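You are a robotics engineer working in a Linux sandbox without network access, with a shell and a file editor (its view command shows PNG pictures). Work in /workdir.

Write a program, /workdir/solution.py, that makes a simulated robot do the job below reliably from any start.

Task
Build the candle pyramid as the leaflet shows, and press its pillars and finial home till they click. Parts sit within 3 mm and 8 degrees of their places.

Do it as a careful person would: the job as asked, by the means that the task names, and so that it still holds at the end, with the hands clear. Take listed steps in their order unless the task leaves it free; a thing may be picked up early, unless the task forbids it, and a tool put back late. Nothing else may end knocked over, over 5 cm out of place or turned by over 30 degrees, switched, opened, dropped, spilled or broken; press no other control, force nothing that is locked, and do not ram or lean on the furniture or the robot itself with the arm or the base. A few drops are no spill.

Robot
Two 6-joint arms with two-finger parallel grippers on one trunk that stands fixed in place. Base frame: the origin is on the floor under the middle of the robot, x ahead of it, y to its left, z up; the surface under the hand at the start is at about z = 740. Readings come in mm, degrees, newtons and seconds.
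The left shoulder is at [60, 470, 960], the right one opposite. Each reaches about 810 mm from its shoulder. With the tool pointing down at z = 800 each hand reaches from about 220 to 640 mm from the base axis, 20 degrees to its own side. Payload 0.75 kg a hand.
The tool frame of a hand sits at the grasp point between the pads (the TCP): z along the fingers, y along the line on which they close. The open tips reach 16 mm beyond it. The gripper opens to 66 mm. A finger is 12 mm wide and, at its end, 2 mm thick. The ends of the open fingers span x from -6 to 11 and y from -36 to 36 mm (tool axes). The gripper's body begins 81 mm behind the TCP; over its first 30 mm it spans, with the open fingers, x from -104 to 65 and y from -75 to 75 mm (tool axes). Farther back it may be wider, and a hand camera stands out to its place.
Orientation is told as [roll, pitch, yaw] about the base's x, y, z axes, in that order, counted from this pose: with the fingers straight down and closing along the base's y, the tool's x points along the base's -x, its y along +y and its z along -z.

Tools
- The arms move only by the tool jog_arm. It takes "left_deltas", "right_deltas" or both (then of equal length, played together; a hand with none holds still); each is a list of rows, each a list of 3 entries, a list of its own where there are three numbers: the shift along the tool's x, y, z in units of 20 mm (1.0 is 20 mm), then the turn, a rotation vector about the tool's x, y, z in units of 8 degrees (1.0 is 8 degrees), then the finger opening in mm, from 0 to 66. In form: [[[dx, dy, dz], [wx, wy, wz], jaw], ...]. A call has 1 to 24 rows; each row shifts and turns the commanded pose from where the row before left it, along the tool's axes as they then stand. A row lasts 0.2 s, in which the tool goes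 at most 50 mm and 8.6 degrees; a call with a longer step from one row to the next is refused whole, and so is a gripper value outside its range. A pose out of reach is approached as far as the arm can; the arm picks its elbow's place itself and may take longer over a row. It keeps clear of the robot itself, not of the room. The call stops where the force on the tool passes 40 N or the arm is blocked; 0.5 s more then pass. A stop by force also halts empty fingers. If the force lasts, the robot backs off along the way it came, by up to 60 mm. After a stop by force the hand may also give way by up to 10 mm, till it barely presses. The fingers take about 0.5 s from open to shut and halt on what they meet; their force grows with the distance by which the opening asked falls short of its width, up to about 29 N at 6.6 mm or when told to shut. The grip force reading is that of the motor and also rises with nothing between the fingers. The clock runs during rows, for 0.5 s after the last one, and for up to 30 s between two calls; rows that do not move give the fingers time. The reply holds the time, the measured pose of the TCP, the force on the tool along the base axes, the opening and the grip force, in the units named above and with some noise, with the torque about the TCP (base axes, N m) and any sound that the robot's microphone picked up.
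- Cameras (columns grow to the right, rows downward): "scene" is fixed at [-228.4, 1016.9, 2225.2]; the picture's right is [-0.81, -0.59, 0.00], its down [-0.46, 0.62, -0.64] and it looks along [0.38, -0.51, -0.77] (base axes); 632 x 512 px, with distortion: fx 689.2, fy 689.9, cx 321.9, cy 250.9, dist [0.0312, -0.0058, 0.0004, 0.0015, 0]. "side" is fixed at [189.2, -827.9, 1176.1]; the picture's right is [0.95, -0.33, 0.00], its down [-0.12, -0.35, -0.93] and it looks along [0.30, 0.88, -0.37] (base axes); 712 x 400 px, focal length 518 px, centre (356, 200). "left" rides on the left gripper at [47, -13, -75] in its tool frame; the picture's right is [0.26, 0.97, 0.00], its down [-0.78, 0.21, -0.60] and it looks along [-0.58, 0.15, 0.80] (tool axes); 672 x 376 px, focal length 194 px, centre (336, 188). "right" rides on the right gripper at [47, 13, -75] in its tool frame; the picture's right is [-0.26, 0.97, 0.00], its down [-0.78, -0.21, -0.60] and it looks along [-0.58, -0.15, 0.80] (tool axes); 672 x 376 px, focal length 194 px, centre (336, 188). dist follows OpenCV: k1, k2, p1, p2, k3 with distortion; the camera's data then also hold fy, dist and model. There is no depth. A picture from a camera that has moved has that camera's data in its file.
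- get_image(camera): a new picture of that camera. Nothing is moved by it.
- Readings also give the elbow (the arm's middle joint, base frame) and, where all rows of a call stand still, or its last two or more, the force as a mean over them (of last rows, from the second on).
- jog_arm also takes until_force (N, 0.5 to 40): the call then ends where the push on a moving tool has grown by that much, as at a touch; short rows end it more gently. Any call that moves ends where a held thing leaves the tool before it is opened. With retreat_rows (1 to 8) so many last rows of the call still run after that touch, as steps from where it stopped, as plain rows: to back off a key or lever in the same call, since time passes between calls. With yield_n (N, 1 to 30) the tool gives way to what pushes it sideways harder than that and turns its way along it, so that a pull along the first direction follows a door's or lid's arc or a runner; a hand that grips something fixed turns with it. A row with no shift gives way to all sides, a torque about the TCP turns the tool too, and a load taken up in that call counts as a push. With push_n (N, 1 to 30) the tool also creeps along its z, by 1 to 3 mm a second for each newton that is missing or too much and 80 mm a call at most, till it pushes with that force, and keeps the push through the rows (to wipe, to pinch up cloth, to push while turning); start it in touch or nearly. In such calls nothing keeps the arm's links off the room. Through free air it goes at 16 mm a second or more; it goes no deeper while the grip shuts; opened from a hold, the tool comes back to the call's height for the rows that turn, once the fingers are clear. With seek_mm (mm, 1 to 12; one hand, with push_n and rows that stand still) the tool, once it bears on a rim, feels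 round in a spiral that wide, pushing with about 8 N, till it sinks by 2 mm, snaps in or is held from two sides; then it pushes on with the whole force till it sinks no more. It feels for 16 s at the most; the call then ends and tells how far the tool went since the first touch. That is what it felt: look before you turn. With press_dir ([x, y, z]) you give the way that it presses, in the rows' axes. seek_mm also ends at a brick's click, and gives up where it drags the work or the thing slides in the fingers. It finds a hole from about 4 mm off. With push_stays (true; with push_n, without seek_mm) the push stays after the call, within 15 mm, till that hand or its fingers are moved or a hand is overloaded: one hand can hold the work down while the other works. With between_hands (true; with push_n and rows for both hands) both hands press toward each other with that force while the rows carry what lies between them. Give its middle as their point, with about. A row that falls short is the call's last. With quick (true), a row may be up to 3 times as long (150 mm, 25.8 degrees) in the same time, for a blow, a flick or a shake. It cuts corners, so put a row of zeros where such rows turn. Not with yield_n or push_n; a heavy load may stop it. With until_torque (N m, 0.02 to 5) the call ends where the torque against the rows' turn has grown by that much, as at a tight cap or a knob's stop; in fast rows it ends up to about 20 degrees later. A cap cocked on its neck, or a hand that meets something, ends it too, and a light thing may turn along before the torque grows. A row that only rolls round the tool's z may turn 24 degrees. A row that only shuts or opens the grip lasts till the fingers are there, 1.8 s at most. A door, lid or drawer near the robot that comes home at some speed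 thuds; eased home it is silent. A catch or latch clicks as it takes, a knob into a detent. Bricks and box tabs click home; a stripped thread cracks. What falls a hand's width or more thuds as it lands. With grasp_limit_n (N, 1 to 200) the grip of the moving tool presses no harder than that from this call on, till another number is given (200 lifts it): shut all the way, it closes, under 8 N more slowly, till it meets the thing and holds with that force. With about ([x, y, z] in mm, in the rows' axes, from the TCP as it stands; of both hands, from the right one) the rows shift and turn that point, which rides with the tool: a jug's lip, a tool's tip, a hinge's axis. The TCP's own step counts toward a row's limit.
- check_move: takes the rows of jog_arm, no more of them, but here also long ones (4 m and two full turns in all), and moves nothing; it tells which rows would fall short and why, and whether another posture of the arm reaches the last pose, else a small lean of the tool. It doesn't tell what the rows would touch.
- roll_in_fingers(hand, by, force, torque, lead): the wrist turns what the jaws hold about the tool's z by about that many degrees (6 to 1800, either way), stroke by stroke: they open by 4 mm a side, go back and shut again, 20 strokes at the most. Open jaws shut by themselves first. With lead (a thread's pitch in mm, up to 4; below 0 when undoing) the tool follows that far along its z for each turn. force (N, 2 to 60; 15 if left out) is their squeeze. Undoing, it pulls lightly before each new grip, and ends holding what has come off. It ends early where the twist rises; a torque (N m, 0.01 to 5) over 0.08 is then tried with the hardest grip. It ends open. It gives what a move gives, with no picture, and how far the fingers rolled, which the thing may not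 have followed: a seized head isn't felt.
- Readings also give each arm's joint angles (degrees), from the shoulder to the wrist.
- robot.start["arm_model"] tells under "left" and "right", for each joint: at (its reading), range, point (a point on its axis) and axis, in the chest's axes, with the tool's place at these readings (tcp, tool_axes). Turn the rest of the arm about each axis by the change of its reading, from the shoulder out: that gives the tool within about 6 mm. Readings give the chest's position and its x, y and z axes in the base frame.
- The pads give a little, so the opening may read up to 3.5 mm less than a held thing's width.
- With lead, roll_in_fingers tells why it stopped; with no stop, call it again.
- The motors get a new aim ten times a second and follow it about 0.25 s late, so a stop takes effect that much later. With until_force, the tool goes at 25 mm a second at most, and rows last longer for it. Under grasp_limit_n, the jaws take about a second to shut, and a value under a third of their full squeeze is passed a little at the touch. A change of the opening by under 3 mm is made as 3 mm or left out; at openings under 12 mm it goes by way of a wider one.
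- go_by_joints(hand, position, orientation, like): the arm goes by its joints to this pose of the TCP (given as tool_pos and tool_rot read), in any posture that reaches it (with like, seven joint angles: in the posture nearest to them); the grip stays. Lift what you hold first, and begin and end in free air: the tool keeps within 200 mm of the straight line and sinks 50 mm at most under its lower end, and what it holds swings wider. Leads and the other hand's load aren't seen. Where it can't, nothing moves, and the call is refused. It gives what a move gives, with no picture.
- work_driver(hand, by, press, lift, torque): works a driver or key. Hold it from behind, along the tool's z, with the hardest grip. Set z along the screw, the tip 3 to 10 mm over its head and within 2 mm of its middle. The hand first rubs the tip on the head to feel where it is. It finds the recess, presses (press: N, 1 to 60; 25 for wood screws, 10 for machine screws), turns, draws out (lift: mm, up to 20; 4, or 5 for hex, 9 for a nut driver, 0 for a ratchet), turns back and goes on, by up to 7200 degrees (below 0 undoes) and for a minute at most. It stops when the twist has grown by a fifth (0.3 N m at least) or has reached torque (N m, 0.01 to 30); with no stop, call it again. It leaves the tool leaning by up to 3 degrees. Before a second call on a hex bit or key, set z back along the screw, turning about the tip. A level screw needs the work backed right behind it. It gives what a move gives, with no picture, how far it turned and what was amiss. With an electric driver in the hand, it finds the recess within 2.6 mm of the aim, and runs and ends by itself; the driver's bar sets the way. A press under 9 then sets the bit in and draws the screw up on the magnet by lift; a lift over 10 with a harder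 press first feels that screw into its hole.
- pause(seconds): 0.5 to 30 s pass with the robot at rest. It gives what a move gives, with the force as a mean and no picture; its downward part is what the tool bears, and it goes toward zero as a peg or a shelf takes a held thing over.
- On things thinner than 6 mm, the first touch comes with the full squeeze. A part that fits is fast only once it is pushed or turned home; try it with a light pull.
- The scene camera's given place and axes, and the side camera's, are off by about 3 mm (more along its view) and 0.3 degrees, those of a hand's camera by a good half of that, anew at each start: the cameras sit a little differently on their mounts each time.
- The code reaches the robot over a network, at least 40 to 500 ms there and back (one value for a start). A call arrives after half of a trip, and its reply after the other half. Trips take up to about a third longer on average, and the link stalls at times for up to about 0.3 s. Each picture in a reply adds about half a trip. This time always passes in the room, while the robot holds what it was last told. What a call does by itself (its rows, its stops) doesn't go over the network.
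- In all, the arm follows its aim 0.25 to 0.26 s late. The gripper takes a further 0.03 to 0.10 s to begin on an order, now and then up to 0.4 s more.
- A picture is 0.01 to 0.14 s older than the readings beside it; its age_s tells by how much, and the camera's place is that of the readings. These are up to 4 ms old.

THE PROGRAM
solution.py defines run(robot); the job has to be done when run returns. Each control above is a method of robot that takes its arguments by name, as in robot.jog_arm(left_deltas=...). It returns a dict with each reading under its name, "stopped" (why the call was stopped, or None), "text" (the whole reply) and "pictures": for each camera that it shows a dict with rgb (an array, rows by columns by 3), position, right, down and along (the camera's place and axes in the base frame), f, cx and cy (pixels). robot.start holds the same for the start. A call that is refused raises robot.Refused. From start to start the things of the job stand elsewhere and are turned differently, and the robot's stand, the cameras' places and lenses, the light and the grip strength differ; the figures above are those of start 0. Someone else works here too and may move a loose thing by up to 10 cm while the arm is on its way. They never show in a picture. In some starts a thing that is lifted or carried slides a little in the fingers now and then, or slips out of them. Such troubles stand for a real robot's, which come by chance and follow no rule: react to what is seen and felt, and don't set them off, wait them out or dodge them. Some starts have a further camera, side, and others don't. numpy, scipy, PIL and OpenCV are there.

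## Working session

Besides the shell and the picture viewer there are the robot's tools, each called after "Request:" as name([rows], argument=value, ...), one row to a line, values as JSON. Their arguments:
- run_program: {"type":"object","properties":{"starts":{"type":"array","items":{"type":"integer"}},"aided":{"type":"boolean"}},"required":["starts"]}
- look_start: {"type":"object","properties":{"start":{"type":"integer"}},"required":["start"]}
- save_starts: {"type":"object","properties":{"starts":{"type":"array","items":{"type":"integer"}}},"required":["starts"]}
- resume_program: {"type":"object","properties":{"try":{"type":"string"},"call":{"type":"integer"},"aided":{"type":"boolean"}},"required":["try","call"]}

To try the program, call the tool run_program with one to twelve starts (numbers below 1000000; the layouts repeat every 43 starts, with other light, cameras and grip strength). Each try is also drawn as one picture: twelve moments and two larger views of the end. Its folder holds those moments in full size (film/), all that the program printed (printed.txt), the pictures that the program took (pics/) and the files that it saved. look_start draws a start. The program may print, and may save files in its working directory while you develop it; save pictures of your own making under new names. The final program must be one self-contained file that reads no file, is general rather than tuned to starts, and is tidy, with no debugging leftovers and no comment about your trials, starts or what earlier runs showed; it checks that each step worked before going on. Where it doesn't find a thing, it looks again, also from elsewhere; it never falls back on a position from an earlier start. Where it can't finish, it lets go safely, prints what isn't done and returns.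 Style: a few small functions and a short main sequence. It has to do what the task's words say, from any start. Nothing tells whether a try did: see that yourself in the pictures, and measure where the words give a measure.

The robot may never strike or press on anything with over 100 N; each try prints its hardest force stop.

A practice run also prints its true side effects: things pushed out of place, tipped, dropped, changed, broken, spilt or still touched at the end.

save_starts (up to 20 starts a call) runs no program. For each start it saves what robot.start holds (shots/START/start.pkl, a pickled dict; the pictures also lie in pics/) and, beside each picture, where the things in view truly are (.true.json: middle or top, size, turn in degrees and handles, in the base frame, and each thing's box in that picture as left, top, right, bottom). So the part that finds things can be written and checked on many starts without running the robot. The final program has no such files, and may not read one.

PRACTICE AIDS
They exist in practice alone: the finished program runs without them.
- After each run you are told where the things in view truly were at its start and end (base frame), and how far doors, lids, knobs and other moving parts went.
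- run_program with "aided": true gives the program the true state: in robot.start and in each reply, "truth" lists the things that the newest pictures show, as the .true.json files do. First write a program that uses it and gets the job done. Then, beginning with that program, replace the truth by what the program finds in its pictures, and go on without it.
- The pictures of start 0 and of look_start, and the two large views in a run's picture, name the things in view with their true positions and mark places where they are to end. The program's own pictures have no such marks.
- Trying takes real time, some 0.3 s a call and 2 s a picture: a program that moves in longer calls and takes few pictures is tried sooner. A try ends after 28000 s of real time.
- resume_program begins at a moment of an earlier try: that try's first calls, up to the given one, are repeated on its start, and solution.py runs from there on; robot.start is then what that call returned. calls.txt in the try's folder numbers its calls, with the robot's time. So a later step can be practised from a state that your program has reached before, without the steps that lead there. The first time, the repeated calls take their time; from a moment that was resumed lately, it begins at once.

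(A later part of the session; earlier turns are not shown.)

```bash
cd /workdir; cat src/p1_geo.py src/p2_shapes.py src/p3_parts.txt
```

```text
# ---------------------------------------------------------------- geometry

UP = np.array([0.0, 0.0, 1.0])
TABLE_Z = 740.0
BOARD_Z = 748.0


def unit(v):
    return v / np.maximum(np.linalg.norm(v, axis=-1, keepdims=True), 1e-9)


def shift(x=0.0, y=0.0, z=0.0):
    T = np.eye(4)
    T[:3, 3] = x, y, z
    return T


def turn(axis, degrees):
    """Rotation about the x, y or z axis as a 4 x 4 pose."""
    i, j = {"x": (1, 2), "y": (2, 0), "z": (0, 1)}[axis]
    T = np.eye(4)
    T[i, i] = T[j, j] = math.cos(math.radians(degrees))
    T[j, i] = math.sin(math.radians(degrees))
    T[i, j] = -T[j, i]
    return T


def pose(position, rotation):
    T = np.eye(4)
    T[:3, :3], T[:3, 3] = rotation, position
    return T


def inverse(T):
    return pose(-T[:3, :3].T @ T[:3, 3], T[:3, :3].T)


def apply(T, points):
    return np.asarray(points, float) @ T[:3, :3].T + T[:3, 3]


def nudged(T, step):
    """T shifted by step[:3] (mm) and turned about its origin by step[3:] (degrees), in outer axes."""
    return pose(T[:3, 3] + step[:3], cv2.Rodrigues(np.radians(step[3:]))[0] @ T[:3, :3])


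def step_between(A, B):
    """The step that nudges A into B."""
    spin = Rotation.from_matrix(B[:3, :3] @ A[:3, :3].T).as_rotvec(degrees=True)
    return np.r_[B[:3, 3] - A[:3, 3], spin]


def angle_between(a, b):
    return math.degrees(math.acos(np.clip(unit(a) @ unit(b), -1, 1)))


def bearing(v):
    return math.degrees(math.atan2(v[1], v[0]))


# ---------------------------------------------------------------- shapes

TABLE, BOARD, WOOD, BLADE, WHITE, RED, GREEN, BRASS, HOLE, BLACK = range(10)


def turned(colour, *profile, at=(0, 0)):
    """A convex solid of revolution from (z, radius) pairs."""
    n = 8 * int(np.clip(round(max(r for _, r in profile) ** 0.5 * 0.8), 2, 8))
    a = np.arange(n) * 2 * np.pi / n
    grow = 2 / (1 + math.cos(np.pi / n))
    rings = [np.c_[at[0] + grow * r * np.cos(a), at[1] + grow * r * np.sin(a), 0 * a + z] for z, r in profile]
    return [(colour, np.array(rings))]


def rod(colour, z0, z1, radius, at=(0, 0)):
    return turned(colour, (z0, radius), (z1, radius), at=at)


def socket(colour, z0, z1, radius, bore, at=(0, 0)):
    return rod(colour, z0, z1, radius, at) + rod(HOLE, z1, z1 + 0.05, bore, at)


def stack(colour, *levels):
    """A convex solid from rectangles (z, x0, x1, y0, y1)."""
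    rings = [[(x0, y0, z), (x1, y0, z), (x1, y1, z), (x0, y1, z)] for z, x0, x1, y0, y1 in levels]
    return [(colour, np.array(rings, float))]


def block(colour, x0, x1, y0, y1, z0, z1):
    return stack(colour, (z0, x0, x1, y0, y1), (z1, x0, x1, y0, y1))


def leaf(colour, thickness, *outline):
    """A flat convex solid that is symmetric about x, from (x, half width) pairs."""
    ring = [(x, -w) for x, w in outline] + [(x, w) for x, w in outline[::-1]]
    return [(colour, np.array([[(x, y, z) for x, y in ring] for z in (-thickness / 2, thickness / 2)]))]


def copies(solids, poses):
    return [(colour, apply(T, rings)) for T in poses for colour, rings in solids]


def mirrored(solids):
    return [(colour, rings[:, ::-1] * [1, -1, 1]) for colour, rings in solids]


class Shape:
    """Convex solids with the face planes and edges that are needed to draw them."""

    def __init__(self, solids):
        self.solids = solids
        self.colours = np.array([colour for colour, _ in solids])
        self.planes, edges = [], []
        for _, rings in solids:
            after = np.roll(rings, -1, 1)
            side = unit(np.cross(after[:-1] - rings[:-1] + after[1:] - rings[1:], rings[1:] - rings[:-1]))
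            cap = np.ones_like(rings[:1]) * unit(np.cross(rings[0], after[0]).sum(0))
            faces = np.concatenate([-cap, side, cap])
            normals = np.vstack([-cap[0, 0], cap[0, 0], *side])
            anchors = np.vstack([rings[0, 0], rings[-1, 0], *rings[:-1]])
            self.planes.append((normals, (normals * anchors).sum(1)))
            edges.append(np.stack([rings, after, faces[:-1], faces[1:]], 2).reshape(-1, 4, 3))
            edges.append(np.stack([rings[:-1], rings[1:], side, np.roll(side, 1, 1)], 2).reshape(-1, 4, 3))
        self.edges = np.concatenate(edges)
        self.sharp = (self.edges[:, 2] * self.edges[:, 3]).sum(1) < 0.75
        low = np.array([rings.min((0, 1)) for _, rings in solids])
        high = np.array([rings.max((0, 1)) for _, rings in solids])
        self.corners = np.stack([np.where(pick, high, low) for pick in np.ndindex(2, 2, 2)], 1)
        self.middle = (low.min(0) + high.max(0)) / 2
        self.radius = np.linalg.norm(high.max(0) - self.middle)

    def cast(self, origin, rays, k):
        """Distance along each ray to solid k (inf for a miss) and the normal there."""
        normals, offsets = self.planes[k]
        slope = rays @ normals.T + 1e-12
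        t = (offsets - normals @ origin) / slope
        entries = np.where(slope < 0, t, -np.inf)
        face = entries.argmax(1)
        enter = entries[np.arange(len(rays)), face]
        hit = (enter < np.where(slope > 0, t, np.inf).min(1)) & (enter > 0)
        return np.where(hit, enter, np.inf), normals[face]


CUPS = [(x * 50, y * 60) for x in (1, -1) for y in (1, -1)]
PILLAR_SOCKETS = [(x * 66, 0) for x in (1, -1)]
FIGURE_SOCKETS = [turn("z", 60 + 120 * k) @ shift(31) for k in range(3)]
SLOTS = [turn("z", 60 * k) @ shift(17.6~) for k in range(6)]
CANDLE_STANDS = [(0, y) for y in (93, 31, -31, -93)]
PILLAR_STANDS = [(79.8~, 92.9~), (80~, -2.3~)]
SPINDLE_STAND = (79.9~, -96.9~)
FIGURE_STANDS = [(-65~, -41.9~), (-155.1~, -41.8~), (-110.1~, -101.9~)]
VANE_STANDS = [shift(-180.3~ + 48 * k, 147.8~, 17.2~) @ turn("z", -90) for k in range(6)]
FINIAL_STAND = (-30.1~, -60.8~)
DISC = 16.8~
PLATE = 22.1~

SOLIDS = {
    "base": rod(WOOD, 0, 6, 97) + rod(HOLE, 6~, 11.8~, 98) + turned(WOOD, (11, 97~), (DISC, 94~))
    + socket(BRASS, DISC, 29.7~, 10.7~, 4.2~)
    + copies(socket(WOOD, DISC, 29.6~, 10.7~, 4~), [shift(*at) for at in PILLAR_SOCKETS])
    + copies(rod(BRASS, DISC, DISC + 1, 15.5~) + socket(BRASS, DISC, 30.6~, 9.4~, 7.2~), [shift(*at) for at in CUPS]),
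    "turntable": rod(BRASS, 0, 18, 3) + rod(WHITE, 18, PLATE, 44) + socket(WOOD, PLATE, 41.6~, 7.6~, 2.9~)
    + copies(socket(WOOD, PLATE, 30.9~, 7.7~, 3.9~), FIGURE_SOCKETS),
    "fir": rod(WOOD, 0, 9, 3.5) + rod(WOOD, 9, 18, 5.5) + turned(GREEN, (18.3~, 12~), (32, 5.9~))
    + turned(GREEN, (31.9~, 10~), (44, 3.9~)) + turned(GREEN, (44.2~, 7.5~), (57, 0.5)),
    "toadstool": rod(WOOD, 0, 9, 3.5) + rod(WHITE, 8.7~, 31, 8~)
    + turned(RED, (30.2~, 12.4~), (34, 12.5~), (40, 10.3~), (43, 7.7~), (45, 2)),
    "snowman": rod(WOOD, 0, 9, 3.5) + turned(WHITE, (9.1~, 7.3~), (13, 10.8~), (19, 11.2~), (25, 11.1~), (30, 6))
    + turned(WHITE, (29, 5.5), (32, 7.4~), (37, 8.3~), (42.5, 7.5~)) + rod(BLACK, 42, 44.1~, 8.7~) + rod(BLACK, 43, 52.1~, 5.4~),
    "candle": turned(RED, (0, 6.9), (62.8~, 6.9), (69.6~, 1.5)),
    "pillar": rod(WOOD, 0, 14, 4) + rod(WOOD, 13, 25~, 8) + rod(RED, 17, 20.5, 8.2)
    + turned(WOOD, (24, 6.1~), (45, 7.5~), (82, 5.8~))
    + turned(WOOD, (82, 5.7), (91.6~, 7.5~), (113.9~, 8~)) + rod(RED, 106.3~, 109.8~, 8.2)
    + rod(WOOD, 113, 125.4~, 3.9~),
    "spindle": rod(BRASS, 0, 110, 2.6~) + rod(RED, 108~, 120, 7.2~) + rod(RED, 120.1~, 121.7~, 13.8~)
    + turned(BRASS, (121, 3.7), (135, 3.7), (137, 2)),
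    "yoke": block(RED, -60, 60, -8~, 8~, 0.9~, 9.8~)
    + copies(socket(WOOD, 0, 10, 11.9~, 4.2~), [shift(*at) for at in PILLAR_SOCKETS]) + socket(WOOD, 0, 10, 12.1~, 3.1~),
    "hub": rod(WOOD, 0, 18.9~, 27.1~) + rod(WOOD, 19, 28, 2.8~) + copies(block(HOLE, -5.2~, 4.8~, -2.4~, 2.4~, 19, 19.8), SLOTS),
    "vane": block(WOOD, -4, 5.5~, -2.2, 2.2, -13.7~, 0) + block(WOOD, -3.8~, 25~, -2.6~, 2.5~, 0, 18.3~)
    + copies(leaf(BLADE, 1.5, (21.7~, 6.3~), (80.2~, 20.5~), (84.7~, 18.1~), (91~, 4.5~)), [shift(0, 0, 10~) @ turn("x", 39.3~)]),
    "finial": rod(HOLE, -0.05, 0, 3.4) + rod(RED, 0, 9~, 7.3~) + rod(RED, 8, 30, 5.1~) + turned(RED, (27, 5.1), (29.5~, 7.4~), (35.5~, 7.4~), (45.5~, 0.7)),
    "right board": block(BOARD, -182.5~, 111.3~, -131.1~, 127.1~, -8, 0)
    + copies(socket(BOARD, 0, 11.3~, 12.1~, 8.1~), [shift(*at) for at in CANDLE_STANDS])
    + copies(socket(BOARD, 0, 12.9~, 8.9~, 4.5), [shift(*at) for at in PILLAR_STANDS])
    + copies(socket(BOARD, 0, 7.2~, 9.1~, 4.6~), [shift(*at) for at in FIGURE_STANDS])
    + rod(BOARD, 0, 23~, 8.1~, SPINDLE_STAND) + socket(BOARD, 0, 15~, 9.3~, 4.5, (-125.7~, 69.5~)),
    "left board": block(BOARD, -207.9~, 86.7~, -90.2~, 168.5~, -8, 0) + socket(BOARD, 0, 9.4~, 12.5~, 8.1~, FINIAL_STAND)
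    + copies(block(BOARD, -8.4~, 9.6~, -6.9~, 6.6~, -16.5, -2.1~), VANE_STANDS),
    "finger": stack(BLACK, (-37, -19.4~, 19.2~, 4.7~, 27~), (-10, -9.4~, 14.5~, 2~, 15.5~), (15.6~, -0.3~, 9.2~, -0.6~, 1.3~))
    + stack(BLACK, (-75, -23, 24, 8, 24), (-56, -25, 21, 6.3, 24), (-37, -19.6, 19, 5, 24))
    + copies(rod(BLACK, 4, 24.8~, 9~), [shift(19.1~, 0, -48.6~) @ turn("x", -90)]),
}
```

```bash
cd /workdir; cat src/p4_view.py lib.py vt.py
```

```text
# ---------------------------------------------------------------- pictures

SAMPLE_GAP = 2.5
SEARCH = np.arange(-8.0, 8.1, 0.5)


class Body:
    """A thing with its shape and its pose in the base frame."""

    def __init__(self, kind, T):
        self.kind, self.T = kind, T
        self.shape = SHAPES[kind]


def colour_features(rgb):
    r, g, b = np.moveaxis(np.log(rgb + 10.0), -1, 0)
    return np.stack([(r + g + b) / 3, r - g, b - g], -1)


def colour_table():
    """For 64 levels of red, green and blue: how well each colour class explains them (0 to 1)."""
    features = colour_features(np.moveaxis(np.mgrid[2:256:4, 2:256:4, 2:256:4], 0, -1).reshape(-1, 3))
    fit = np.zeros((len(features), BLACK + 1), np.float32)
    for colour, mean, root in COLOURS:
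        z = (features - mean) @ np.array(root)
        fit[:, colour] += abs(np.linalg.det(root)) * (1 + (z * z).sum(1) / 6) ** -4.5
    return (fit / (fit.max(1, keepdims=True) + 0.01)) ** 0.7


class View:
    """One picture of a hand camera, and the camera's pose."""

    def __init__(self, picture, gain=1.0):
        self.rgb = picture["rgb"].astype(np.float32) * np.float32(gain)
        self.f, self.centre = picture["f"], np.array([picture["cx"], picture["cy"]]) - PIXEL_OFFSET
        self.size = np.array(self.rgb.shape[1::-1])
        self.T = pose(picture["position"], np.array([picture[k] for k in ("right", "down", "along")]).T)
        level = np.minimum(cv2.GaussianBlur(self.rgb, (0, 0), 0.6), 255).astype(np.int32) // 4
        self.code = (level[..., 0] * 64 + level[..., 1]) * 64 + level[..., 2]

    def pixels(self, points):
        """Pixels of points in the camera's frame."""
        return self.centre + self.f * points[..., :2] / np.maximum(points[..., 2:], 1.0)

    def project(self, points):
        return self.pixels(apply(inverse(self.T), points))

    def rays(self, uv):
        return np.c_[(uv - self.centre) / self.f, np.ones(len(uv))] @ self.T[:3, :3].T

    def inside(self, uv, margin=2):
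        return ((uv > margin) & (uv < self.size - 1 - margin)).all(-1)

    def agreement(self, uv, colour):
        """How well the pixels at uv show these colours (0 to 1)."""
        u, v = (np.clip(uv[..., k] + 0.5, 0, self.size[k] - 1).astype(int) for k in (0, 1))
        return COLOUR_FIT[self.code[v, u], colour]

    def cast(self, uv, bodies):
        """What the model shows at these pixels: depth, body index (-1: none), colour and normal."""
        rays = self.rays(uv)
        depth = np.where(rays[:, 2] < -0.01, (TABLE_Z - 0.3 - self.T[2, 3]) / np.minimum(rays[:, 2], -0.01), 1e5)
        owner, colour, normal = np.full(len(uv), -1), np.full(len(uv), TABLE), np.tile(UP, (len(uv), 1))
        for i, body in enumerate(bodies):
            corners = apply(inverse(self.T) @ body.T, body.shape.corners)
            box = self.pixels(corners)
            low, high = box.min(1), box.max(1)
            behind = corners[..., 2].min(1) < 1
            low[behind], high[behind] = -1e9, 1e9
            near = np.flatnonzero(((uv > low.min(0)) & (uv < high.max(0))).all(1))
            if not len(near):
                continue
            origin, local = apply(inverse(body.T), self.T[:3, 3]), rays[near] @ body.T[:3, :3]
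            u, v = uv[near].T
            within = (u > low[:, :1]) & (u < high[:, :1]) & (v > low[:, 1:]) & (v < high[:, 1:])
            for k in np.flatnonzero(within.any(1)):
                t, n = body.shape.cast(origin, local[within[k]], k)
                index = near[within[k]]
                closer = t < depth[index]
                index = index[closer]
                depth[index], owner[index], colour[index] = t[closer], i, body.shape.colours[k]
                normal[index] = n[closer] @ body.T[:3, :3].T
        return depth, owner, colour, normal

    def outline(self, body):
        """Evenly spaced points on a body's silhouette and creases, with their directions (camera frame)."""
        T = inverse(self.T) @ body.T
        a, b, first, second = np.moveaxis(body.shape.edges, 1, 0)
        eye = inverse(T)[:3, 3] - a
        front = np.c_[(eye * first).sum(1), (eye * second).sum(1)] > 0
        index = np.flatnonzero((front[:, 0] != front[:, 1]) | (front[:, 0] & body.shape.sharp))
        a, b = apply(T, a[index]), apply(T, b[index])
        pieces = np.ceil(np.linalg.norm(b - a, axis=1) / 10 + 1e-9).astype(int)
        edge = np.repeat(np.arange(len(index)), pieces)
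        start = (np.arange(len(edge)) - (np.cumsum(pieces) - pieces)[edge]) / pieces[edge]
        p, q = (a[edge] + (b - a)[edge] * s[:, None] for s in (start, start + 1 / pieces[edge]))
        seen = (np.minimum(p[:, 2], q[:, 2]) > 15) & (self.inside(self.pixels(p)) | self.inside(self.pixels(q)))
        ends = np.r_[0, np.cumsum(np.linalg.norm(self.pixels(q) - self.pixels(p), axis=1) * seen)]
        at = np.arange(SAMPLE_GAP / 2, ends[-1], SAMPLE_GAP)
        piece = np.searchsorted(ends, at) - 1
        edge = edge[piece]
        along = start[piece] + (at - ends[piece]) / np.diff(ends)[piece] / pieces[edge]
        return a[edge] + (b - a)[edge] * along[:, None], unit(b - a)[edge], np.c_[index[edge], along]


class Edges:
    """The edges of some bodies that the model expects to be visible in a view."""

    def __init__(self, view, bodies, wanted):
        outlines = [view.outline(bodies[i]) for i in wanted]
        self.body = np.repeat(wanted, [len(o[0]) for o in outlines])
        points, tangents, self.source = (np.concatenate(column) for column in zip(*outlines))
        self.uv, self.depth, self.points = view.pixels(points), points[:, 2], apply(view.T, points)
        self.across = unit((view.pixels(points + 0.1 * tangents) - self.uv)[:, ::-1] * [1, -1])
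        self.keep(view.inside(self.uv, 4) & (view.cast(self.uv, bodies)[0] > self.depth - 0.4))
        sides = np.concatenate([self.uv - 0.9 * self.across, self.uv + 0.9 * self.across])
        _, owner, colour, normal = (x.reshape(2, len(self.uv), *x.shape[1:]) for x in view.cast(sides, bodies))
        self.colour, self.owner, self.lit = colour.T, owner.T, normal[1, :, 2] - normal[0, :, 2]
        crease = ((normal[0] * normal[1]).sum(1) < 0.6) & (colour[0] != BLACK)
        self.keep(((colour[0] != colour[1]) | crease) & (self.owner == self.body[:, None]).any(1))

    def keep(self, mask):
        self.__dict__ = {name: value[mask] for name, value in vars(self).items()}

    def evidence(self, view):
        """For each edge and each offset across it: how much the picture looks like this edge there."""
        uv = (self.uv[:, None] + SEARCH[:, None] * self.across[:, None]).astype(np.float32)
        along = (0.8 * self.across[:, None, ::-1] * [1, -1]).astype(np.float32)
        line = sum(cv2.remap(view.rgb, uv + k * along, None, cv2.INTER_CUBIC, borderMode=cv2.BORDER_REPLICATE)
                   for k in (-1, 0, 1)) / 3
        change = line[:, 3:] + line[:, 2:-1] - line[:, 1:-2] - line[:, :-3]
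        slope = np.linalg.norm(change, axis=2) / 3
        left, peak, right = slope[:, :-2], slope[:, 1:-1], slope[:, 2:]
        is_peak = (peak >= left) & (peak > right)
        offset = SEARCH[2:-3] + 0.25 + 0.25 * (left - right) / np.minimum(left - 2 * peak + right, -1e-6) * is_peak
        contrast = peak / (line[:, 2:-3].mean(2) + 50)
        strength = is_peak * contrast ** 2 / (contrast ** 2 + 0.1 ** 2)
        for side, sign in enumerate((-1, 1)):
            beside = self.uv[:, None] + (offset + 1.4 * sign)[..., None] * self.across[:, None]
            strength *= 0.06 + view.agreement(beside, self.colour[:, side, None])
        same = self.colour[:, 0] == self.colour[:, 1]
        brighter = np.where(same, np.tanh(3 * self.lit), np.tanh(4 * np.diff(LIGHTNESS[self.colour])[:, 0]))
        agrees = brighter[:, None] * change[:, 1:-1].sum(2) / (3 ** 1.5 * peak + 1e-6)
        return offset, strength * np.clip(0.8 + agrees, 0.05, 1) * np.where(same, 0.6, 1)[:, None]

    def pull(self, view):
        """Pixels by which each edge moves across itself per mm that its point moves in the base frame."""
        tilt = -(self.across * (self.uv - view.centre)).sum(1) / view.f
        return view.f / self.depth[:, None] * np.c_[self.across, tilt] @ view.T[:3, :3].T

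    def jacobian(self, view, centre):
        """Pixels per mm and degree of a step of the edges' body about this centre."""
        pull = self.pull(view)
        return np.c_[pull, np.cross(self.points - centre, pull) * np.pi / 180]


def soft_match(offset, strength, expected, sigma):
    """The likeliest miss of each edge from its expected offset, and the trust in it."""
    miss = offset - expected[:, None]
    weight = strength * np.exp(-0.5 * (miss / np.reshape(sigma, (-1, 1))) ** 2)
    total = weight.sum(1)
    return (weight * miss).sum(1) / (total + 1e-9), total / (total + 0.15)


import re,math,numpy as np,cv2,json,os
from scipy.spatial.transform import Rotation
G=globals()
def src(n): return open('/workdir/src/'+n).read()
for n in ('p1_geo.py','p2_shapes.py'): exec(compile(src(n),n,'exec'),G)
exec(src('p3_parts.txt').replace('~',''),G)
SOLIDS['finger-']=mirrored(SOLIDS['finger'])
SHAPES={k:Shape(v) for k,v in SOLIDS.items()}
PIXEL_OFFSET=0.5
exec(compile(src('p4_view.py'),'p4_view.py','exec'),G)
RGB=np.array([(150,172,150),(85,45,25),(205,175,105),(205,195,150),(200,195,188),(160,30,25),(25,80,35),(170,120,30),(45,30,15),(22,22,20)],float)
LIGHTNESS=np.log(RGB.mean(1))
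if os.path.exists('/workdir/colours.json'): COLOURS=json.load(open('/workdir/colours.json'))
else:
    COLOURS=[(k,colour_features(RGB[k]*g),np.diag([1/.3,1/.1,1/.15])*(0.5 if k in(RED,BRASS,HOLE,GREEN) else 1)) for k in range(10) for g in (1,.5)]
COLOUR_FIT=colour_table()
from lib import *
from tools import *
import kin
def fingers(tool,w): return [Body('finger',tool@shift(0,w/2)),Body('finger-',tool@shift(0,-w/2))]
def toolpose(r,h): return pose(*kin.pose(r,h))
def flat(x,y,z,yaw): return shift(x,y,z)@turn('z',yaw)
def truth_bodies(s):
    t=truth(s);B=[]
    get=lambda n:[x for x in t if x['name']==n]
    c=get('pyramid candle');yaw=c[0]['yaw']+90;m=np.mean([x['centre'] for x in c],0)
    R=flat(m[0],m[1],748,yaw);B.append(Body('right board',R))
    for a in CANDLE_STANDS:B.append(Body('candle',R@shift(*a)))
    for a in PILLAR_STANDS:B.append(Body('pillar',R@shift(*a)))
    B.append(Body('spindle',R@shift(*SPINDLE_STAND)))
    y=get('yoke')[0];Lb=flat(*y['centre'][:2],748,y['yaw']);B.append(Body('left board',Lb));B.append(Body('yoke',Lb@shift(0,0,8)))
    for n,k in (('pyramid base','base'),('turntable','turntable'),('wooden fir','fir'),('toadstool','toadstool'),('snowman','snowman'),('rotor hub','hub')):
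        for x in get(n):
            if x['tilt']<3:B.append(Body(k,flat(*x['centre'][:2],x['foot_top_z'][0],x['yaw'])))
    for k,x in enumerate(get('vane')):
        if x['tilt']<4 and abs(x['centre'][2]-766)<2:B.append(Body('vane',Lb@VANE_STANDS[k]))
    return B
def overlay(view,E,k=3,box=None,col=None,gamma=.7):
    im=(255*(np.clip(view.rgb[...,::-1],0,255)/255)**gamma).astype('u1');im=up(im,k)
    for i,(u,v) in enumerate(E.uv):
        c=(255,255,0) if col is None else (255*float(col[i]),255*float(col[i]),255*float(1-col[i]))
        cv2.circle(im,(int(((u+.5)*k-.5)*8),int(((v+.5)*k-.5)*8)),7,c,-1,cv2.LINE_AA,3)
    im=im[::-1,::-1]
    if box is not None: im=im[int(box[0]*k):int(box[1]*k),int(box[2]*k):int(box[3]*k)]
    return np.ascontiguousarray(im)
def coarse(view,B,want,rng=22):
    E=Edges(view,B,want);m=E.colour[:,0]!=E.colour[:,1];E.keep(m&(E.colour!=BLACK).all(1))
    if len(E.uv)<30: return 0
    E.keep(np.arange(len(E.uv))%max(1,len(E.uv)//350)==0)
    P=np.concatenate([E.uv-2*E.across,E.uv+2*E.across]);C=np.r_[E.colour[:,0],E.colour[:,1]]
    d=np.c_[(P-view.centre)/view.f,np.ones(len(P))];n=len(E.uv)
    c=np.zeros(3)
    for st,r in ((.8,(7,7,3)),(.3,(3,3,4))):
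        g=np.mgrid[-r[0]:r[0]+1,-r[1]:r[1]+1,-r[2]:r[2]+1].reshape(3,-1).T*[st,st,st*1.6]+c
        Rm=Rotation.from_rotvec(g,degrees=True).as_matrix()
        uv=view.pixels(np.einsum('ni,kij->knj',d,Rm)*100);a=view.agreement(uv,C)
        sc=(a[:,:n]*a[:,n:]).mean(1)-0.0005*(g**2).sum(1);c=g[sc.argmax()]
    view.T=view.T@pose(np.zeros(3),Rotation.from_rotvec(c,degrees=True).as_matrix())
    return sc.max()
def fitcam(view,B,want,prior=(8,8,8,3,3,3),passes=(3,1.5,.8)):
    T0=view.T.copy();W=np.diag(1/np.array(prior,float)**2)
    for s0 in passes:
        E=Edges(view,B,want);E.keep((E.colour!=BLACK).all(1))
        if len(E.uv)<10: return None
        off,st=E.evidence(view);J=-E.jacobian(view,view.T[:3,3]);d=np.zeros(6);d0=step_between(T0,view.T)
        for sg in np.geomspace(s0,max(s0/2.5,.6),6):
            miss,w=soft_match(off,st,J@d,sg);H=(J*w[:,None]).T@J
            d+=np.linalg.solve(H+W,(J*w[:,None]).T@miss-W@(d+d0))
        view.T=nudged(view.T,d)
    return E,w,miss,H
def fitbody(views,occ,b,prior=(8,8,4,15,15,15),passes=(5,3,1.5,.8)):
    T0=b.T.copy();W=np.diag(5/np.array(prior,float)**2)
    for s0 in passes:
        c=apply(b.T,b.shape.middle);Es=[Edges(v,[b]+o,[0]) for v,o in zip(views,occ)]
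        Z=[(*E.evidence(v),E.jacobian(v,c)) for E,v in zip(Es,views) if len(E.uv)]
        if not Z:return 0,0
        off,st,J=(np.concatenate(z) for z in zip(*Z));d=np.zeros(6)
        for sg in np.geomspace(s0,max(s0/2.5,.6),5):
            miss,w=soft_match(off,st,J@d,sg);H=(J*w[:,None]).T@J;d+=np.linalg.solve(H+W,(J*w[:,None]).T@miss-W@d)
        b.T=nudged(b.T@shift(*b.shape.middle),d)@shift(*-b.shape.middle)
    return w.mean(),len(w)
```

```bash
cd /workdir; cat kin.py dev0.py tools.py solution.py armfit.py fric.py traincol.py
```

```text
import numpy as np
from scipy.spatial.transform import Rotation as Rot
R0=np.diag([-1.,1,-1])
SH={'left':np.array([60,470,960.]),'right':np.array([60,-470,960.])}
SG={'left':np.array([-1,1,1,-1,1,-1.]),'right':np.ones(6)}
L1=np.hypot(300,60);A1=np.degrees(np.arctan2(60,300));L2=300.;L3=199.7
RT=np.array([[0,0,1],[0,1,0],[-1,0,0.]])
def rx(a): c,s=np.cos(np.radians(a)),np.sin(np.radians(a)); return np.array([[1,0,0],[0,c,-s],[0,s,c]])
def ry(a): c,s=np.cos(np.radians(a)),np.sin(np.radians(a)); return np.array([[c,0,s],[0,1,0],[-s,0,c]])
def rz(a): c,s=np.cos(np.radians(a)),np.sin(np.radians(a)); return np.array([[c,-s,0],[s,c,0],[0,0,1]])
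def joints(r,h): return np.array(r[h+'_joint angles'])[[0,1,3,4,5,6]]*SG[h]
def fk(h,q):
    A=rz(q[0]);e=SH[h]+A@ry(q[1]+A1)@[0,0,L1];B=A@ry(q[1]+q[2]-90);w=e+B[:,0]*L2
    R=B@rx(q[3])@ry(q[4])@rx(q[5])@RT
    return w+L3*R[:,2],R
def ik(h,p,R,near=None):
    w=p-L3*R[:,2]-SH[h];q1=np.degrees(np.arctan2(w[1],w[0]));r=np.hypot(w[0],w[1]);d=np.hypot(r,w[2])
    if d>L1+L2: return None
    a=np.degrees(np.arccos((L1**2+d*d-L2**2)/(2*L1*d)));b=np.degrees(np.arccos((L1**2+L2**2-d*d)/(2*L1*L2)))
    up=np.degrees(np.arctan2(r,w[2]))-a;q2=up-A1;q3=180-b+A1
    M=(rz(q1)@ry(q2+q3-90)).T@R@RT.T
    q5=np.degrees(np.arccos(np.clip(M[0,0],-1,1)));q4=np.degrees(np.arctan2(M[1,0],-M[2,0]));q6=np.degrees(np.arctan2(M[0,1],M[0,2]))
    q=np.array([q1,q2,q3,q4,q5,q6])
    if near is not None:
        alt=np.array([q1,q2,q3,q4+180,-q5,q6+180])
        c=[x-360*np.round((x-near)/360) for x in (q,alt)]
        q=min(c,key=lambda x:np.abs(x-near).sum())
    return q
def Rrpy(r): return Rot.from_euler('xyz',r,degrees=True).as_matrix()@R0
def pose(r,h): return np.array(r[h+'_tool_pos']),Rrpy(r[h+'_tool_rot'])
import numpy as np, time, cv2, pickle, os, sys
from kin import *
def ori(head,tilt,roll=0):
    h,t=np.radians([head,tilt])
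    z=np.array([np.sin(t)*np.cos(h),np.sin(t)*np.sin(h),-np.cos(t)]);y=np.array([-np.sin(h),np.cos(h),0])
    return np.c_[np.cross(y,z),y,z]@rz(roll)
def reach(h,p,R): return np.linalg.norm(np.array(p)-200*R[:,2]-SH[h])
def az(h,p): return np.degrees(np.arctan2(p[1]-SH[h][1],p[0]-SH[h][0]))
def nrows(p0,R_0,p1,R_1,step=45,rs=8.4):
    rv=Rot.from_matrix(R_0.T@R_1).as_rotvec()
    return int(max(1,np.ceil(np.linalg.norm(p1-p0)/step),np.ceil(np.degrees(np.linalg.norm(rv))/rs)))
def rows(p0,R_0,p1,R_1,jaw,n):
    rv=Rot.from_matrix(R_0.T@R_1).as_rotvec()
    out=[];R=R_0
    for i in range(n):
        out.append([(R.T@(p1-p0)/n/20).tolist(),(np.degrees(rv)/n/8).tolist(),jaw])
        R=R@Rot.from_rotvec(rv/n).as_matrix()
    return out
class Dev:
    def __init__(s,robot):
        s.robot=robot;s.r=robot.start;s.cmd={h:pose(s.r,h) for h in SH};s.jaw={h:66 for h in SH};s.log=[];s.t0=time.time()
        s.out=open('out.txt','w');s.start=int(os.getcwd().split('start')[-1].split('_')[0]);s.np=0
    def pr(s,*a): print(*a,file=s.out,flush=True)
    def save(s): pickle.dump(s.log,open('log.pkl','wb'))
    def move(s,left=None,right=None,n=None,**kw):
        T={h:t for h,t in (('left',left),('right',right)) if t is not None}
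        T={h:(np.array(t[0],float),t[1]) for h,t in T.items()}
        n=n or max(nrows(*s.cmd[h],*T[h]) for h in T)
        t=time.time()
        r=s.robot.jog_arm(**{h+'_deltas':rows(*s.cmd[h],*T[h],s.jaw[h],n) for h in T},**kw)
        s.r=r
        for h in T:
            s.cmd[h]=T[h]
            p,R=pose(r,h);q=joints(r,h);qc=ik(h,*T[h],q)
            s.pr('%5.1f %4.1fs'%(r['t'],time.time()-t),h[0],'cmd',np.round(T[h][0],1),'err',np.round(p-T[h][0],1),np.round(np.degrees(Rot.from_matrix(R@T[h][1].T).as_rotvec()),1),'qerr',None if qc is None else np.round(ik(h,p,R,q)-qc,2),'F',r[h+'_contact_force'],'w',r[h+'_width'],'reach %.0f'%reach(h,*T[h]),r['stopped'] or '',*[l for l in r['text'].split('\n') if not l.startswith(('left_','right_','chest','t:','left joints','right joints'))])
        s.log.append(dict(kind='move',cmd=dict(s.cmd),r={k:v for k,v in r.items() if k!='pictures'}));s.save()
        return r
    def goto(s,h,p,R,it=1):
        p=np.array(p,float);s.move(**{h:(p,R)})
        for i in range(it):
            pm,Rm=pose(s.r,h)
            if np.linalg.norm(pm-p)<1.5: break
            s.move(**{h:(s.cmd[h][0]+p-pm,R@Rm.T@s.cmd[h][1])})
    def grip(s,h,w,n=3,**kw):
        s.jaw[h]=w;return s.move(**{h:s.cmd[h]},n=n,**kw)
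    def pic(s,c):
        p=s.robot.get_image(camera=c)['pictures'][c]
        s.pr('pic',s.np,c);s.np+=1
        s.log.append(dict(kind='pic',cam=c,pic=p,cmd=dict(s.cmd),r={k:v for k,v in s.r.items() if k!='pictures'}));s.save()
        return p
    def jmove(s,T):
        Q={h:(ik(h,*s.cmd[h],joints(s.r,h)),ik(h,np.array(t[0],float),t[1])) for h,t in T.items()}
        for n in range(1,60):
            W={h:[fk(h,a+(b-a)*k/n) for k in range(n+1)] for h,(a,b) in Q.items()}
            if all(nrows(*w[k],*w[k+1])==1 for w in W.values() for k in range(n)): break
        Rw={h:[rows(*w[k],*w[k+1],s.jaw[h],1)[0] for k in range(n)] for h,w in W.items()}
        for k in range(0,n,24): r=s.robot.jog_arm(**{h+'_deltas':Rw[h][k:k+24] for h in T})
        s.r=r
        for h in T: s.cmd[h]=W[h][-1]
        s.pr(r['t'],n,[np.round(pose(r,h)[0]-s.cmd[h][0],1) for h in T],*[l for l in r['text'].split('\n') if not l.startswith(('left_','right_','chest','t:','left joints','right joints'))])
        s.log.append(dict(kind='move',path=W,cmd=dict(s.cmd),r={k:v for k,v in r.items() if k!='pictures'}));s.save()
import cv2, numpy as np, pickle, json, sys
def load(s): return pickle.load(open(f'/workdir/shots/{s}/start.pkl','rb'))
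def bgr(p): return np.ascontiguousarray(p['rgb'][:,:,::-1])
def up(im,k,inter=cv2.INTER_CUBIC): return cv2.resize(im,None,fx=k,fy=k,interpolation=inter)
def grid(ims,n):
    h=max(i.shape[0] for i in ims); w=max(i.shape[1] for i in ims)
    rows=(len(ims)+n-1)//n
    G=np.zeros((rows*h,n*w,3),np.uint8)
    for k,i in enumerate(ims):
        if i.ndim==2: i=cv2.cvtColor(i,cv2.COLOR_GRAY2BGR)
        G[k//n*h:k//n*h+i.shape[0],k%n*w:k%n*w+i.shape[1]]=i
    return G
def truth(s): return json.load(open(f'/workdir/shots/{s%43}/pics/000_scene.true.json'))['things']
def proj(p,X):
    X=np.asarray(X,float)-p['position'];z=X@p['along'];x=X@p['right']/z;y=X@p['down']/z
    if 'dist' in p:
        k1,k2,p1,p2,k3=p['dist'];r=x*x+y*y;g=1+k1*r+k2*r*r+k3*r**3
        x,y=x*g+2*p1*x*y+p2*(r+2*x*x),y*g+p1*(r+2*y*y)+2*p2*x*y
    return np.stack([p['cx']+p['f']*x,p['cy']+p.get('fy',p['f'])*y],-1)
def ortho(p,o,yaw,z,xr,yr,res):
    c,s=np.cos(np.radians(yaw)),np.sin(np.radians(yaw))
    a,b=np.meshgrid(np.arange(xr[1],xr[0],-res),np.arange(yr[1],yr[0],-res),indexing='ij')
    X=np.stack([o[0]+c*a-s*b,o[1]+s*a+c*b,0*a+z],-1);uv=proj(p,X).astype('f4')
    return cv2.remap(bgr(p),uv[...,0],uv[...,1],cv2.INTER_CUBIC)
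def runlog(run): return pickle.load(open(f'/workdir/runs/{run}/log.pkl','rb'))
def runpics(run): return [e['pic'] for e in runlog(run) if e['kind']=='pic']
def show(P,idx,name='a',k=2.0,box=(90,376,130,542),n=3):
    ims=[]
    for i in idx:
        im=bgr(P[i])
        im=up(im[::-1,::-1][box[0]:box[1],box[2]:box[3]],k) if im.shape[0]==376 else cv2.resize(im,(int((box[3]-box[2])*k),int((box[1]-box[0])*k)))
        cv2.putText(im,str(i),(5,25),0,1,(0,255,255),2);ims.append(im)
    cv2.imwrite(f'/workdir/v/{name}.png',grid(ims,n))
def face(p,c,w,h,res,gamma=1.0):
    """view re-projected with a virtual camera aimed at c, world z up; scale is mm at c"""
    c=np.array(c,float);v=c-p['position'];v/=np.linalg.norm(v);r=np.cross(v,[0,0,1]);r/=np.linalg.norm(r);u=np.cross(r,v)
    a,b=np.meshgrid(np.arange(-w/2,w/2,res),np.arange(h/2,-h/2,-res))
    uv=proj(p,c+a[...,None]*r+b[...,None]*u).astype('f4')
    im=cv2.remap(bgr(p),uv[...,0],uv[...,1],cv2.INTER_CUBIC)
    return (255*(im/255.)**gamma).astype('u1')
import sys; sys.path.insert(0,'/workdir')
from dev0 import *
def run(robot):
    D=Dev(robot);rng=np.random.default_rng(D.start)
    if D.start%43==0:
        D.jmove(dict(left=((420,400,1000),ori(10,60)),right=((420,-400,1000),ori(-10,60))))
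        for w in (66,50,35,22,10,0):
            D.jaw=dict(left=w,right=w);D.move(left=D.cmd['left'],right=D.cmd['right'],n=4);D.pic('left');D.pic('right')
        D.jaw=dict(left=30,right=66)
        for h,t in ((-130,0),(-85,0),(-40,0),(5,0),(50,0),(95,0),(-40,40)):
            D.jmove(dict(left=((370,130,930),ori(h,t)),right=((310,-10,1000),ori(65,50))));D.pic('right')
        D.jaw=dict(left=66,right=30)
        for h,t in ((130,0),(85,0),(40,0),(-5,0),(-50,0),(-95,0)):
            D.jmove(dict(right=((370,-100,930),ori(h,t)),left=((310,30,1000),ori(-65,50))));D.pic('left')
        return
    def rnd(h):
        while 1:
            sg=1 if h=='left' else -1
            p=np.array([rng.uniform(330,560),sg*rng.uniform(110,400),rng.uniform(830,920) if h=='left' else rng.uniform(860,950)])
            if h=='right' and p[0]>420: p[2]=max(p[2],925)
            R=ori(az(h,p)+rng.uniform(-70,70),rng.uniform(0,35));q=ik(h,p,R)
            if q is not None and q[4]>20 and reach(h,p,R)<575 and q[2]<140: return p,R
    D.pic('left');D.pic('right')
    for i in range(14):
        D.jmove({h:rnd(h) for h in SH});D.pic('left');D.pic('right')
        for k in range(4):
            T={h:(D.cmd[h][0]+rng.normal(size=3)*[6,6,9],Rot.from_rotvec(rng.normal(size=3)*0.015).as_matrix()@D.cmd[h][1]) for h in SH}
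            D.move(**T,n=int(rng.integers(1,4)))
            if k%2 or i<3: D.pic('left');D.pic('right')
    D.pr('real',time.time()-D.t0)
from ba import *
np.set_printoptions(suppress=True,linewidth=200,precision=2)
def jac(h,q):
    T=pose(*kin.fk(h,q));return np.array([step_between(T,pose(*kin.fk(h,q+1e-3*np.eye(6)[j])))/1e-3 for j in range(6)]).T
def data():
    X,S,M,M0=undump();D={}
    for x in X:
        if x['q']<.4:continue
        T=x['T']@M[x['mount']];q=kin.ik(x['h'],x['tool'][:3,3],x['tool'][:3,:3],x['joints'])
        A=np.eye(6);r=x['T'][:3,3]-T[:3,3];A[:3,3:]=-np.cross(np.eye(3),r)*np.pi/180
        D.setdefault(x['mount'],[]).append(dict(q=q,e=step_between(x['tool'],T),J=jac(x['h'],q),R=x['tool'][:3,:3],p=x['tool'][:3,3],i=x['i'],run=x['run'],li=x['li'],H=x['H']))
    return {k:v for k,v in D.items() if len(v)>30}
def grav(h,q):
    A=kin.rz(q[0]);e=A@kin.ry(q[1]+kin.A1)@[0,0,kin.L1];B=A@kin.ry(q[1]+q[2]-90);w=e+B[:,0]*kin.L2;R=kin.fk(h,q)[1];c=R[:,2]*80
    ay=A[:,1];g=np.array([0,0,-1.]);a5=(B@kin.rx(q[3]))[:,1];m=lambda r,a:np.cross(r,g)@a/100
    return np.array([m(e,ay),m(w-e,ay),m(c,ay),m(c,B[:,0]),m(c,a5)])
from armfit import *
def moves(run,h):
    out=[];prev=None
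    for e in runlog(run):
        if e['kind']!='move':continue
        q=kin.ik(h,*kin.pose(e['r'],h),kin.joints(e['r'],h));qc=kin.ik(h,*e['cmd'][h],q)
        if prev is not None: out.append(dict(q0=prev[0],c0=prev[1],q=q,c=qc,g=grav(h,q),big='path' in e,F=e['r'][h+'_contact_force'],t=e['r']['t']))
        prev=(q,qc)
    return out
def scatter(xs,ys,cs,title,w=470,h=330):
    im=np.full((h,w,3),255,'u1');x0,x1,y0,y1=min(xs),max(xs),min(ys),max(ys)
    P=lambda x,y:(int(20+(x-x0)/(x1-x0+1e-9)*(w-40)),int(h-20-(y-y0)/(y1-y0+1e-9)*(h-50)))
    cv2.line(im,P(x0,0),P(x1,0),(200,200,200));cv2.line(im,P(0,y0),P(0,y1),(200,200,200))
    for x,y,c in zip(xs,ys,cs):cv2.circle(im,P(x,y),2,c,-1)
    cv2.putText(im,'%s x %.2f..%.2f y %.2f..%.2f'%(title,x0,x1,y0,y1),(5,15),0,.5,(0,0,0));return im
COL=[(255,0,0),(0,160,0),(0,0,255),(0,170,200),(200,0,200),(0,0,0),(120,120,120),(200,200,0),(0,100,255),(100,0,100)]
from vt import *
D=pickle.load(open('/workdir/coldata.pkl','rb'));REF=np.array([175,185,162.]);gain={}
for m in set(d[0] for d in D):
    t=np.concatenate([d[1][d[2]==TABLE] for d in D if d[0]==m])
    if len(t)<50: gain[m]=np.ones(3);continue
    b=t.sum(1);gain[m]=REF/np.median(t[(b>np.percentile(b,60))&(b<np.percentile(b,90))],0)
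pickle.dump(gain,open('/workdir/gain.pkl','wb'))
rgb=np.concatenate([np.minimum(d[1]*gain[d[0]],255) for d in D]);c=np.concatenate([d[2] for d in D]);edge=np.concatenate([d[3] for d in D]);F=colour_features(rgb);rng=np.random.default_rng(0);out=[]
for k,name in enumerate('TABLE BOARD WOOD BLADE WHITE RED GREEN BRASS HOLE BLACK'.split()):
    f=F[c==k];f=f[rng.permutation(len(f))[:30000]];K=3 if k in(WOOD,BOARD,TABLE,RED) else 2
    q=np.quantile(f[:,0],np.linspace(.08,.7,K));mu=np.array([np.median(f[np.abs(f[:,0]-a)<.08],0) for a in q]);C=np.array([np.diag([.06,.01,.02])]*K);pi=np.ones(K)/K
    for it in range(25):
        m2=np.array([np.einsum('ni,ij,nj->n',f-mu[j],np.linalg.inv(C[j]),f-mu[j]) for j in range(K)]).T
        p=pi*np.linalg.det(C)**-.5*(1+m2/6)**-4.5;r=p/(p.sum(1,keepdims=True)+.15);u=9/(6+m2);w=r*u
        mu=(w.T@f)/w.sum(0)[:,None];pi=r.sum(0)/r.sum()*.5+.5/K
        C=np.array([((f-mu[j])*w[:,j:j+1]).T@(f-mu[j])/r[:,j].sum()+np.diag([.01,.0003,.0005]) for j in range(K)])
    for j in range(K):
        g=np.exp(mu[j,0]-(mu[j,1]+mu[j,2])/3);print(name,(c==k).sum(),np.round(pi[j],2),np.round(np.array([g*np.exp(mu[j,1]),g,g*np.exp(mu[j,2])])-10),np.round(np.sqrt(np.diag(C[j])),2))
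        out.append((k,np.round(mu[j],2).tolist(),np.round(np.linalg.cholesky(np.linalg.inv(C[j])),1).tolist()))
json.dump(out,open('/workdir/colours.json','w'))
import lib;lib.COLOURS=out;T=colour_table();l=np.minimum(rgb,255).astype(int)//4;code=(l[:,0]*64+l[:,1])*64+l[:,2]
print(np.round([T[code[c==k]].mean(0) for k in range(10)],2))
```

```bash
cd /workdir; cat ba.py; cat /tmp/t3.py /tmp/t4.py /tmp/t5.py; ls runs runs/* | head -80; ls start0/pics; du -sh runs shots; df -h . | tail -1
```

```text
from vt import *
import lib,time,sys
PAT=re.compile(r'(-?\d+\.?\d*)~')
class Par:
    def __init__(s):
        s.text=src('p3_parts.txt');s.v=np.array([float(x) for x in PAT.findall(s.text)]);c=iter(range(999))
        s.code=compile(PAT.sub(lambda m:'P_[%d]'%next(c),s.text),'x','exec');s.v0=s.v.copy()
    def solids(s,v):
        g=dict(lib.G,P_=v);exec(s.code,g);S=g['SOLIDS'];S['finger-']=mirrored(S['finger']);return S
    def build(s):
        S=s.solids(s.v)
        for k in S: SHAPES[k]=Shape(S[k])
        s.d={k:{} for k in S}
        for j in range(len(s.v)):
            v=s.v.copy();v[j]+=1e-4;S2=s.solids(v)
            for k in S:
                if any(np.abs(a[1]-b[1]).max()>0 for a,b in zip(S[k],S2[k])): s.d[k][j]=((Shape(S2[k]).edges[:,:2]-SHAPES[k].edges[:,:2])/1e-4).astype('f4')
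    def save(s):
        c=iter(s.v);open('/workdir/src/p3_parts.txt','w').write(PAT.sub(lambda m:('%.1f'%next(c)).replace('.0','')+'~',s.text))
def getview(x):
    v=View(x['pic'],x.get('gain',1));v.T=x['T'];return v
def bodies_of(x,S,M):
    B=S[x['scene']];F=fingers(x['T']@M[x['mount']],x['w']);return B+F
def iterate(X,S,M,M0,par,sig,shape=True,prior=1.0,damp=1.0):
    par.build();n=len(par.v);idx={}
    for k,B in S.items():
        for i,b in enumerate(B): idx[k,i]=n;n+=6
    for k in M: idx[k]=n;n+=6
    H=np.zeros((n,n));g=np.zeros(n);back=[];tot=[]
    for x in X:
        v=getview(x);B=bodies_of(x,S,M)
        for b in B:b.shape=SHAPES[b.kind]
        nb=len(B)-2;E=Edges(v,B,list(range(len(B))))
        tool=v.T@M[x['mount']]
        E.keep(((E.body>=nb)|(E.owner<nb).all(1)))
        off,st=E.evidence(v);miss,w=soft_match(off,st,np.zeros(len(off)),sig);pull=E.pull(v)
        cols=[];Js=[]
        Jc=-E.jacobian(v,v.T[:3,3])*(E.body<nb)[:,None];Jp=np.zeros((len(w),len(par.v)))
        for i in np.unique(E.body):
            m=E.body==i;b=B[i];ei=E.source[m,0].astype(int);al=E.source[m,1:];pl=pull[m]@b.T[:3,:3]
            if shape:
                for j,d in par.d[b.kind].items(): Jp[m,j]=((d[ei,0]*(1-al)+d[ei,1]*al)*pl).sum(1)
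            if i<nb: Js.append(E.jacobian(v,b.T[:3,3])*m[:,None]);cols+=range(idx[x['scene'],i],idx[x['scene'],i]+6)
        Jm=E.jacobian(v,v.T[:3,3])*(E.body>=nb)[:,None];Jm=np.c_[Jm[:,:3]@v.T[:3,:3],Jm[:,3:]@v.T[:3,:3]]
        w=w*np.where(E.body>=nb,np.where(apply(inverse(tool),E.points)[:,2]>-30,.3,.03),1)
        w=w*np.clip(220/E.depth,0,1)**2;Jp*=(E.depth<330)[:,None]
        J=np.hstack([Jp]+Js+[Jm]);cols=np.r_[np.arange(len(par.v)),cols,idx[x['mount']]+np.arange(6)].astype(int)
        W=np.diag(1/np.array([8,8,8,3,3,3.])**2);A=(Jc*w[:,None]).T@Jc;x['H']=A.copy();A+=W;Bc=(Jc*w[:,None]).T@J;gc=(Jc*w[:,None]).T@miss-W@step_between(x['T0'],x['T'])
        Ai=np.linalg.inv(A);H[np.ix_(cols,cols)]+=(J*w[:,None]).T@J-Bc.T@Ai@Bc;g[cols]+=(J*w[:,None]).T@miss-Bc.T@Ai@gc
        back.append((Ai,Bc,gc,cols));m=E.body<nb;x['q']=w[m].mean() if m.any() else 0;x['n']=m.sum();tot.append((w[m].sum(),m.sum(),(w*miss**2)[m].sum()))
    k=len(par.v);H[np.arange(k),np.arange(k)]+=prior*4;g[:k]-=(par.v-par.v0)*.5
    for key,B in S.items():
        for i,b in enumerate(B):
            a=idx[key,i];W=np.diag(20/np.array(b.sig,float)**2);H[a:a+6,a:a+6]+=W;g[a:a+6]-=W@step_between(b.T0,b.T)
    for key in M:
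        a=idx[key];W=np.diag(100/np.array([1.5,1.5,1.5,.2,.2,.2])**2);H[a:a+6,a:a+6]+=W;g[a:a+6]-=W@mstep(M0[key],M[key])
    d=np.linalg.solve(H,g)*damp;par.v+=np.clip(d[:k],-np.maximum(.12*np.abs(par.v),.2),np.maximum(.12*np.abs(par.v),.2));par.info=np.diag(H)[:k]
    for key,B in S.items():
        for i,b in enumerate(B): b.T=nudged(b.T,d[idx[key,i]:idx[key,i]+6])
    for key in M: M[key]=nudged(np.eye(4),d[idx[key]:idx[key]+6])@M[key]
    for x,(Ai,Bc,gc,cols) in zip(X,back): x['T']=nudged(x['T'],Ai@(gc*damp-Bc@d[cols]))
    t=np.sum(tot,0);print('sig',sig,'inl %.3f rms %.3f'%(t[0]/t[1],np.sqrt(t[2]/t[0])),'dpar %.2f'%np.abs(d[:k]).max(),flush=True)
def mstep(A,B): return step_between(np.eye(4),B@inverse(A))
def setup(B):
    for b in B:
        b.T0=b.T.copy()
        b.sig={'right board':(3,3,.001,.001,.001,1),'left board':(3,3,.001,.001,.001,1),'base':(.3,.3,.001,.001,.001,.5),'turntable':(.3,.3,.01,.05,.05,1),'hub':(.3,.3,.01,.01,.01,2),
          'candle':(.5,.5,.01,.2,.2,.01),'pillar':(3,3,.01,1,1,.01),'spindle':(3,3,.01,2,2,.01),'yoke':(.3,.3,.01,.05,.05,.3),'vane':(2,2,.5,1,1,1)}.get(b.kind,(.4,.4,.01,.1,.1,.01))
    return B
def dump(X,S,M,M0): pickle.dump(([{k:v for k,v in x.items() if k!='pic'} for x in X],{k:[{a:v for a,v in vars(b).items() if a!='shape'} for b in B] for k,B in S.items()},M,M0),open('/workdir/ba.pkl','wb'))
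def undump():
    X,S,M,M0=pickle.load(open('/workdir/ba.pkl','rb'));C={}
    for x in X:
        if x['run'] not in C:C[x['run']]=runpics(x['run'])
        x['pic']=C[x['run']][x['i']]
    for k in S:
        B=[]
        for d in S[k]: b=Body(d['kind'],d['T']);b.__dict__.update(d);B.append(b)
        S[k]=B
    return X,S,M,M0
import sys; sys.path.insert(0,'/workdir')
from ba import *
X,S,M,M0=undump();par=Par();Y=[x for x in X if not x['near']];print(len(Y))
for sig in eval(sys.argv[1]): iterate(Y,S,M,M0,par,sig,damp=1.4)
par.save();dump(X,S,M,M0)
print(src('p3_parts.txt').replace('~',''))
import sys; sys.path.insert(0,'/workdir')
from ba import *
X,S,M,M0=undump();ims=[]
for run,i,box in eval(sys.argv[1]):
    x=[x for x in X if x['run']==run and x['i']==i][0];v=getview(x);B=bodies_of(x,S,M);E=Edges(v,B,list(range(len(B))));off,st=E.evidence(v);miss,w=soft_match(off,st,np.zeros(len(off)),.8)
    ims.append(overlay(v,E,950/(box[3]-box[2]),box,np.clip(w*1.5,0,1)))
cv2.imwrite('/workdir/v/a.png',grid(ims,2))
import sys; sys.path.insert(0,'/workdir')
from ba import *
X,S,M,M0=undump();Y=[x for x in X if not x['near']];rng=np.random.default_rng(0);D=[];last=None
for n,x in enumerate(Y):
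    v=getview(x);B=bodies_of(x,S,M);E=Edges(v,B,list(range(len(B)-2)));E.keep(E.depth<330)
    uv=np.r_[rng.uniform([3,3],[668,372],(2500,2)),E.uv+E.across*rng.uniform(1.2,3,(len(E.uv),1))*rng.choice([-1,1],(len(E.uv),1))];uv=np.round(uv);uv=uv[v.inside(uv)]
    d,o,c,nr=v.cast(uv,B);ok=d<400
    for k in ((.9,0),(-.9,0),(0,.9),(0,-.9)): ok&=v.cast(uv+k,B)[2]==c
    P=v.T[:3,3]+v.rays(uv)*d[:,None];ok&=(c!=TABLE)|((P[:,0]>320)&(P[:,0]<650)&(np.abs(P[:,1])<400))
    sm=cv2.GaussianBlur(v.rgb,(0,0),.6);rgb=sm[uv[:,1].astype(int),uv[:,0].astype(int)]
    t=rgb[ok&(c==TABLE)]
    if len(t)>30:
        b=t.sum(1);m=np.median(t[(b>np.percentile(b,60))&(b<np.percentile(b,90))],0)
        if last!=x['mount'] or n%5==0:print(x['mount'],x['i'],np.round(m))
    last=x['mount'];D.append((x['mount'],rgb[ok],c[ok],(np.arange(len(uv))>=2500)[ok]))
pickle.dump(D,open('/workdir/coldata.pkl','wb'))
runs:
004_start0
005_start0
006_start0
006_start43
006_start86
007_start0
007_start129
007_start172
007_start215
007_start43
007_start86
008_start0
008_start13
008_start24
008_start3
008_start33
008_start8

runs/004_start0:
calls.txt
film
film.png
pics
printed.txt
solution.py

runs/005_start0:
calls.txt
film
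film.png
pics
printed.txt
solution.py

runs/006_start0:
calls.txt
film
film.png
log.pkl
pics
printed.txt
solution.py

runs/006_start43:
calls.txt
film
film.png
log.pkl
pics
printed.txt
solution.py

runs/006_start86:
calls.txt
film
film.png
log.pkl
pics
printed.txt
solution.py

runs/007_start0:
calls.txt
film
film.png
log.pkl
out.txt
pics
printed.txt
solution.py

runs/007_start129:
calls.txt
film
film.png
log.pkl
out.txt
pics
printed.txt
000_left.json
000_left.png
000_right.json
000_right.png
000_scene.json
000_scene.png
000_side.json
000_side.png
823M	runs
223M	shots
/dev/vda        252G  2.6G   79G   4% /
```

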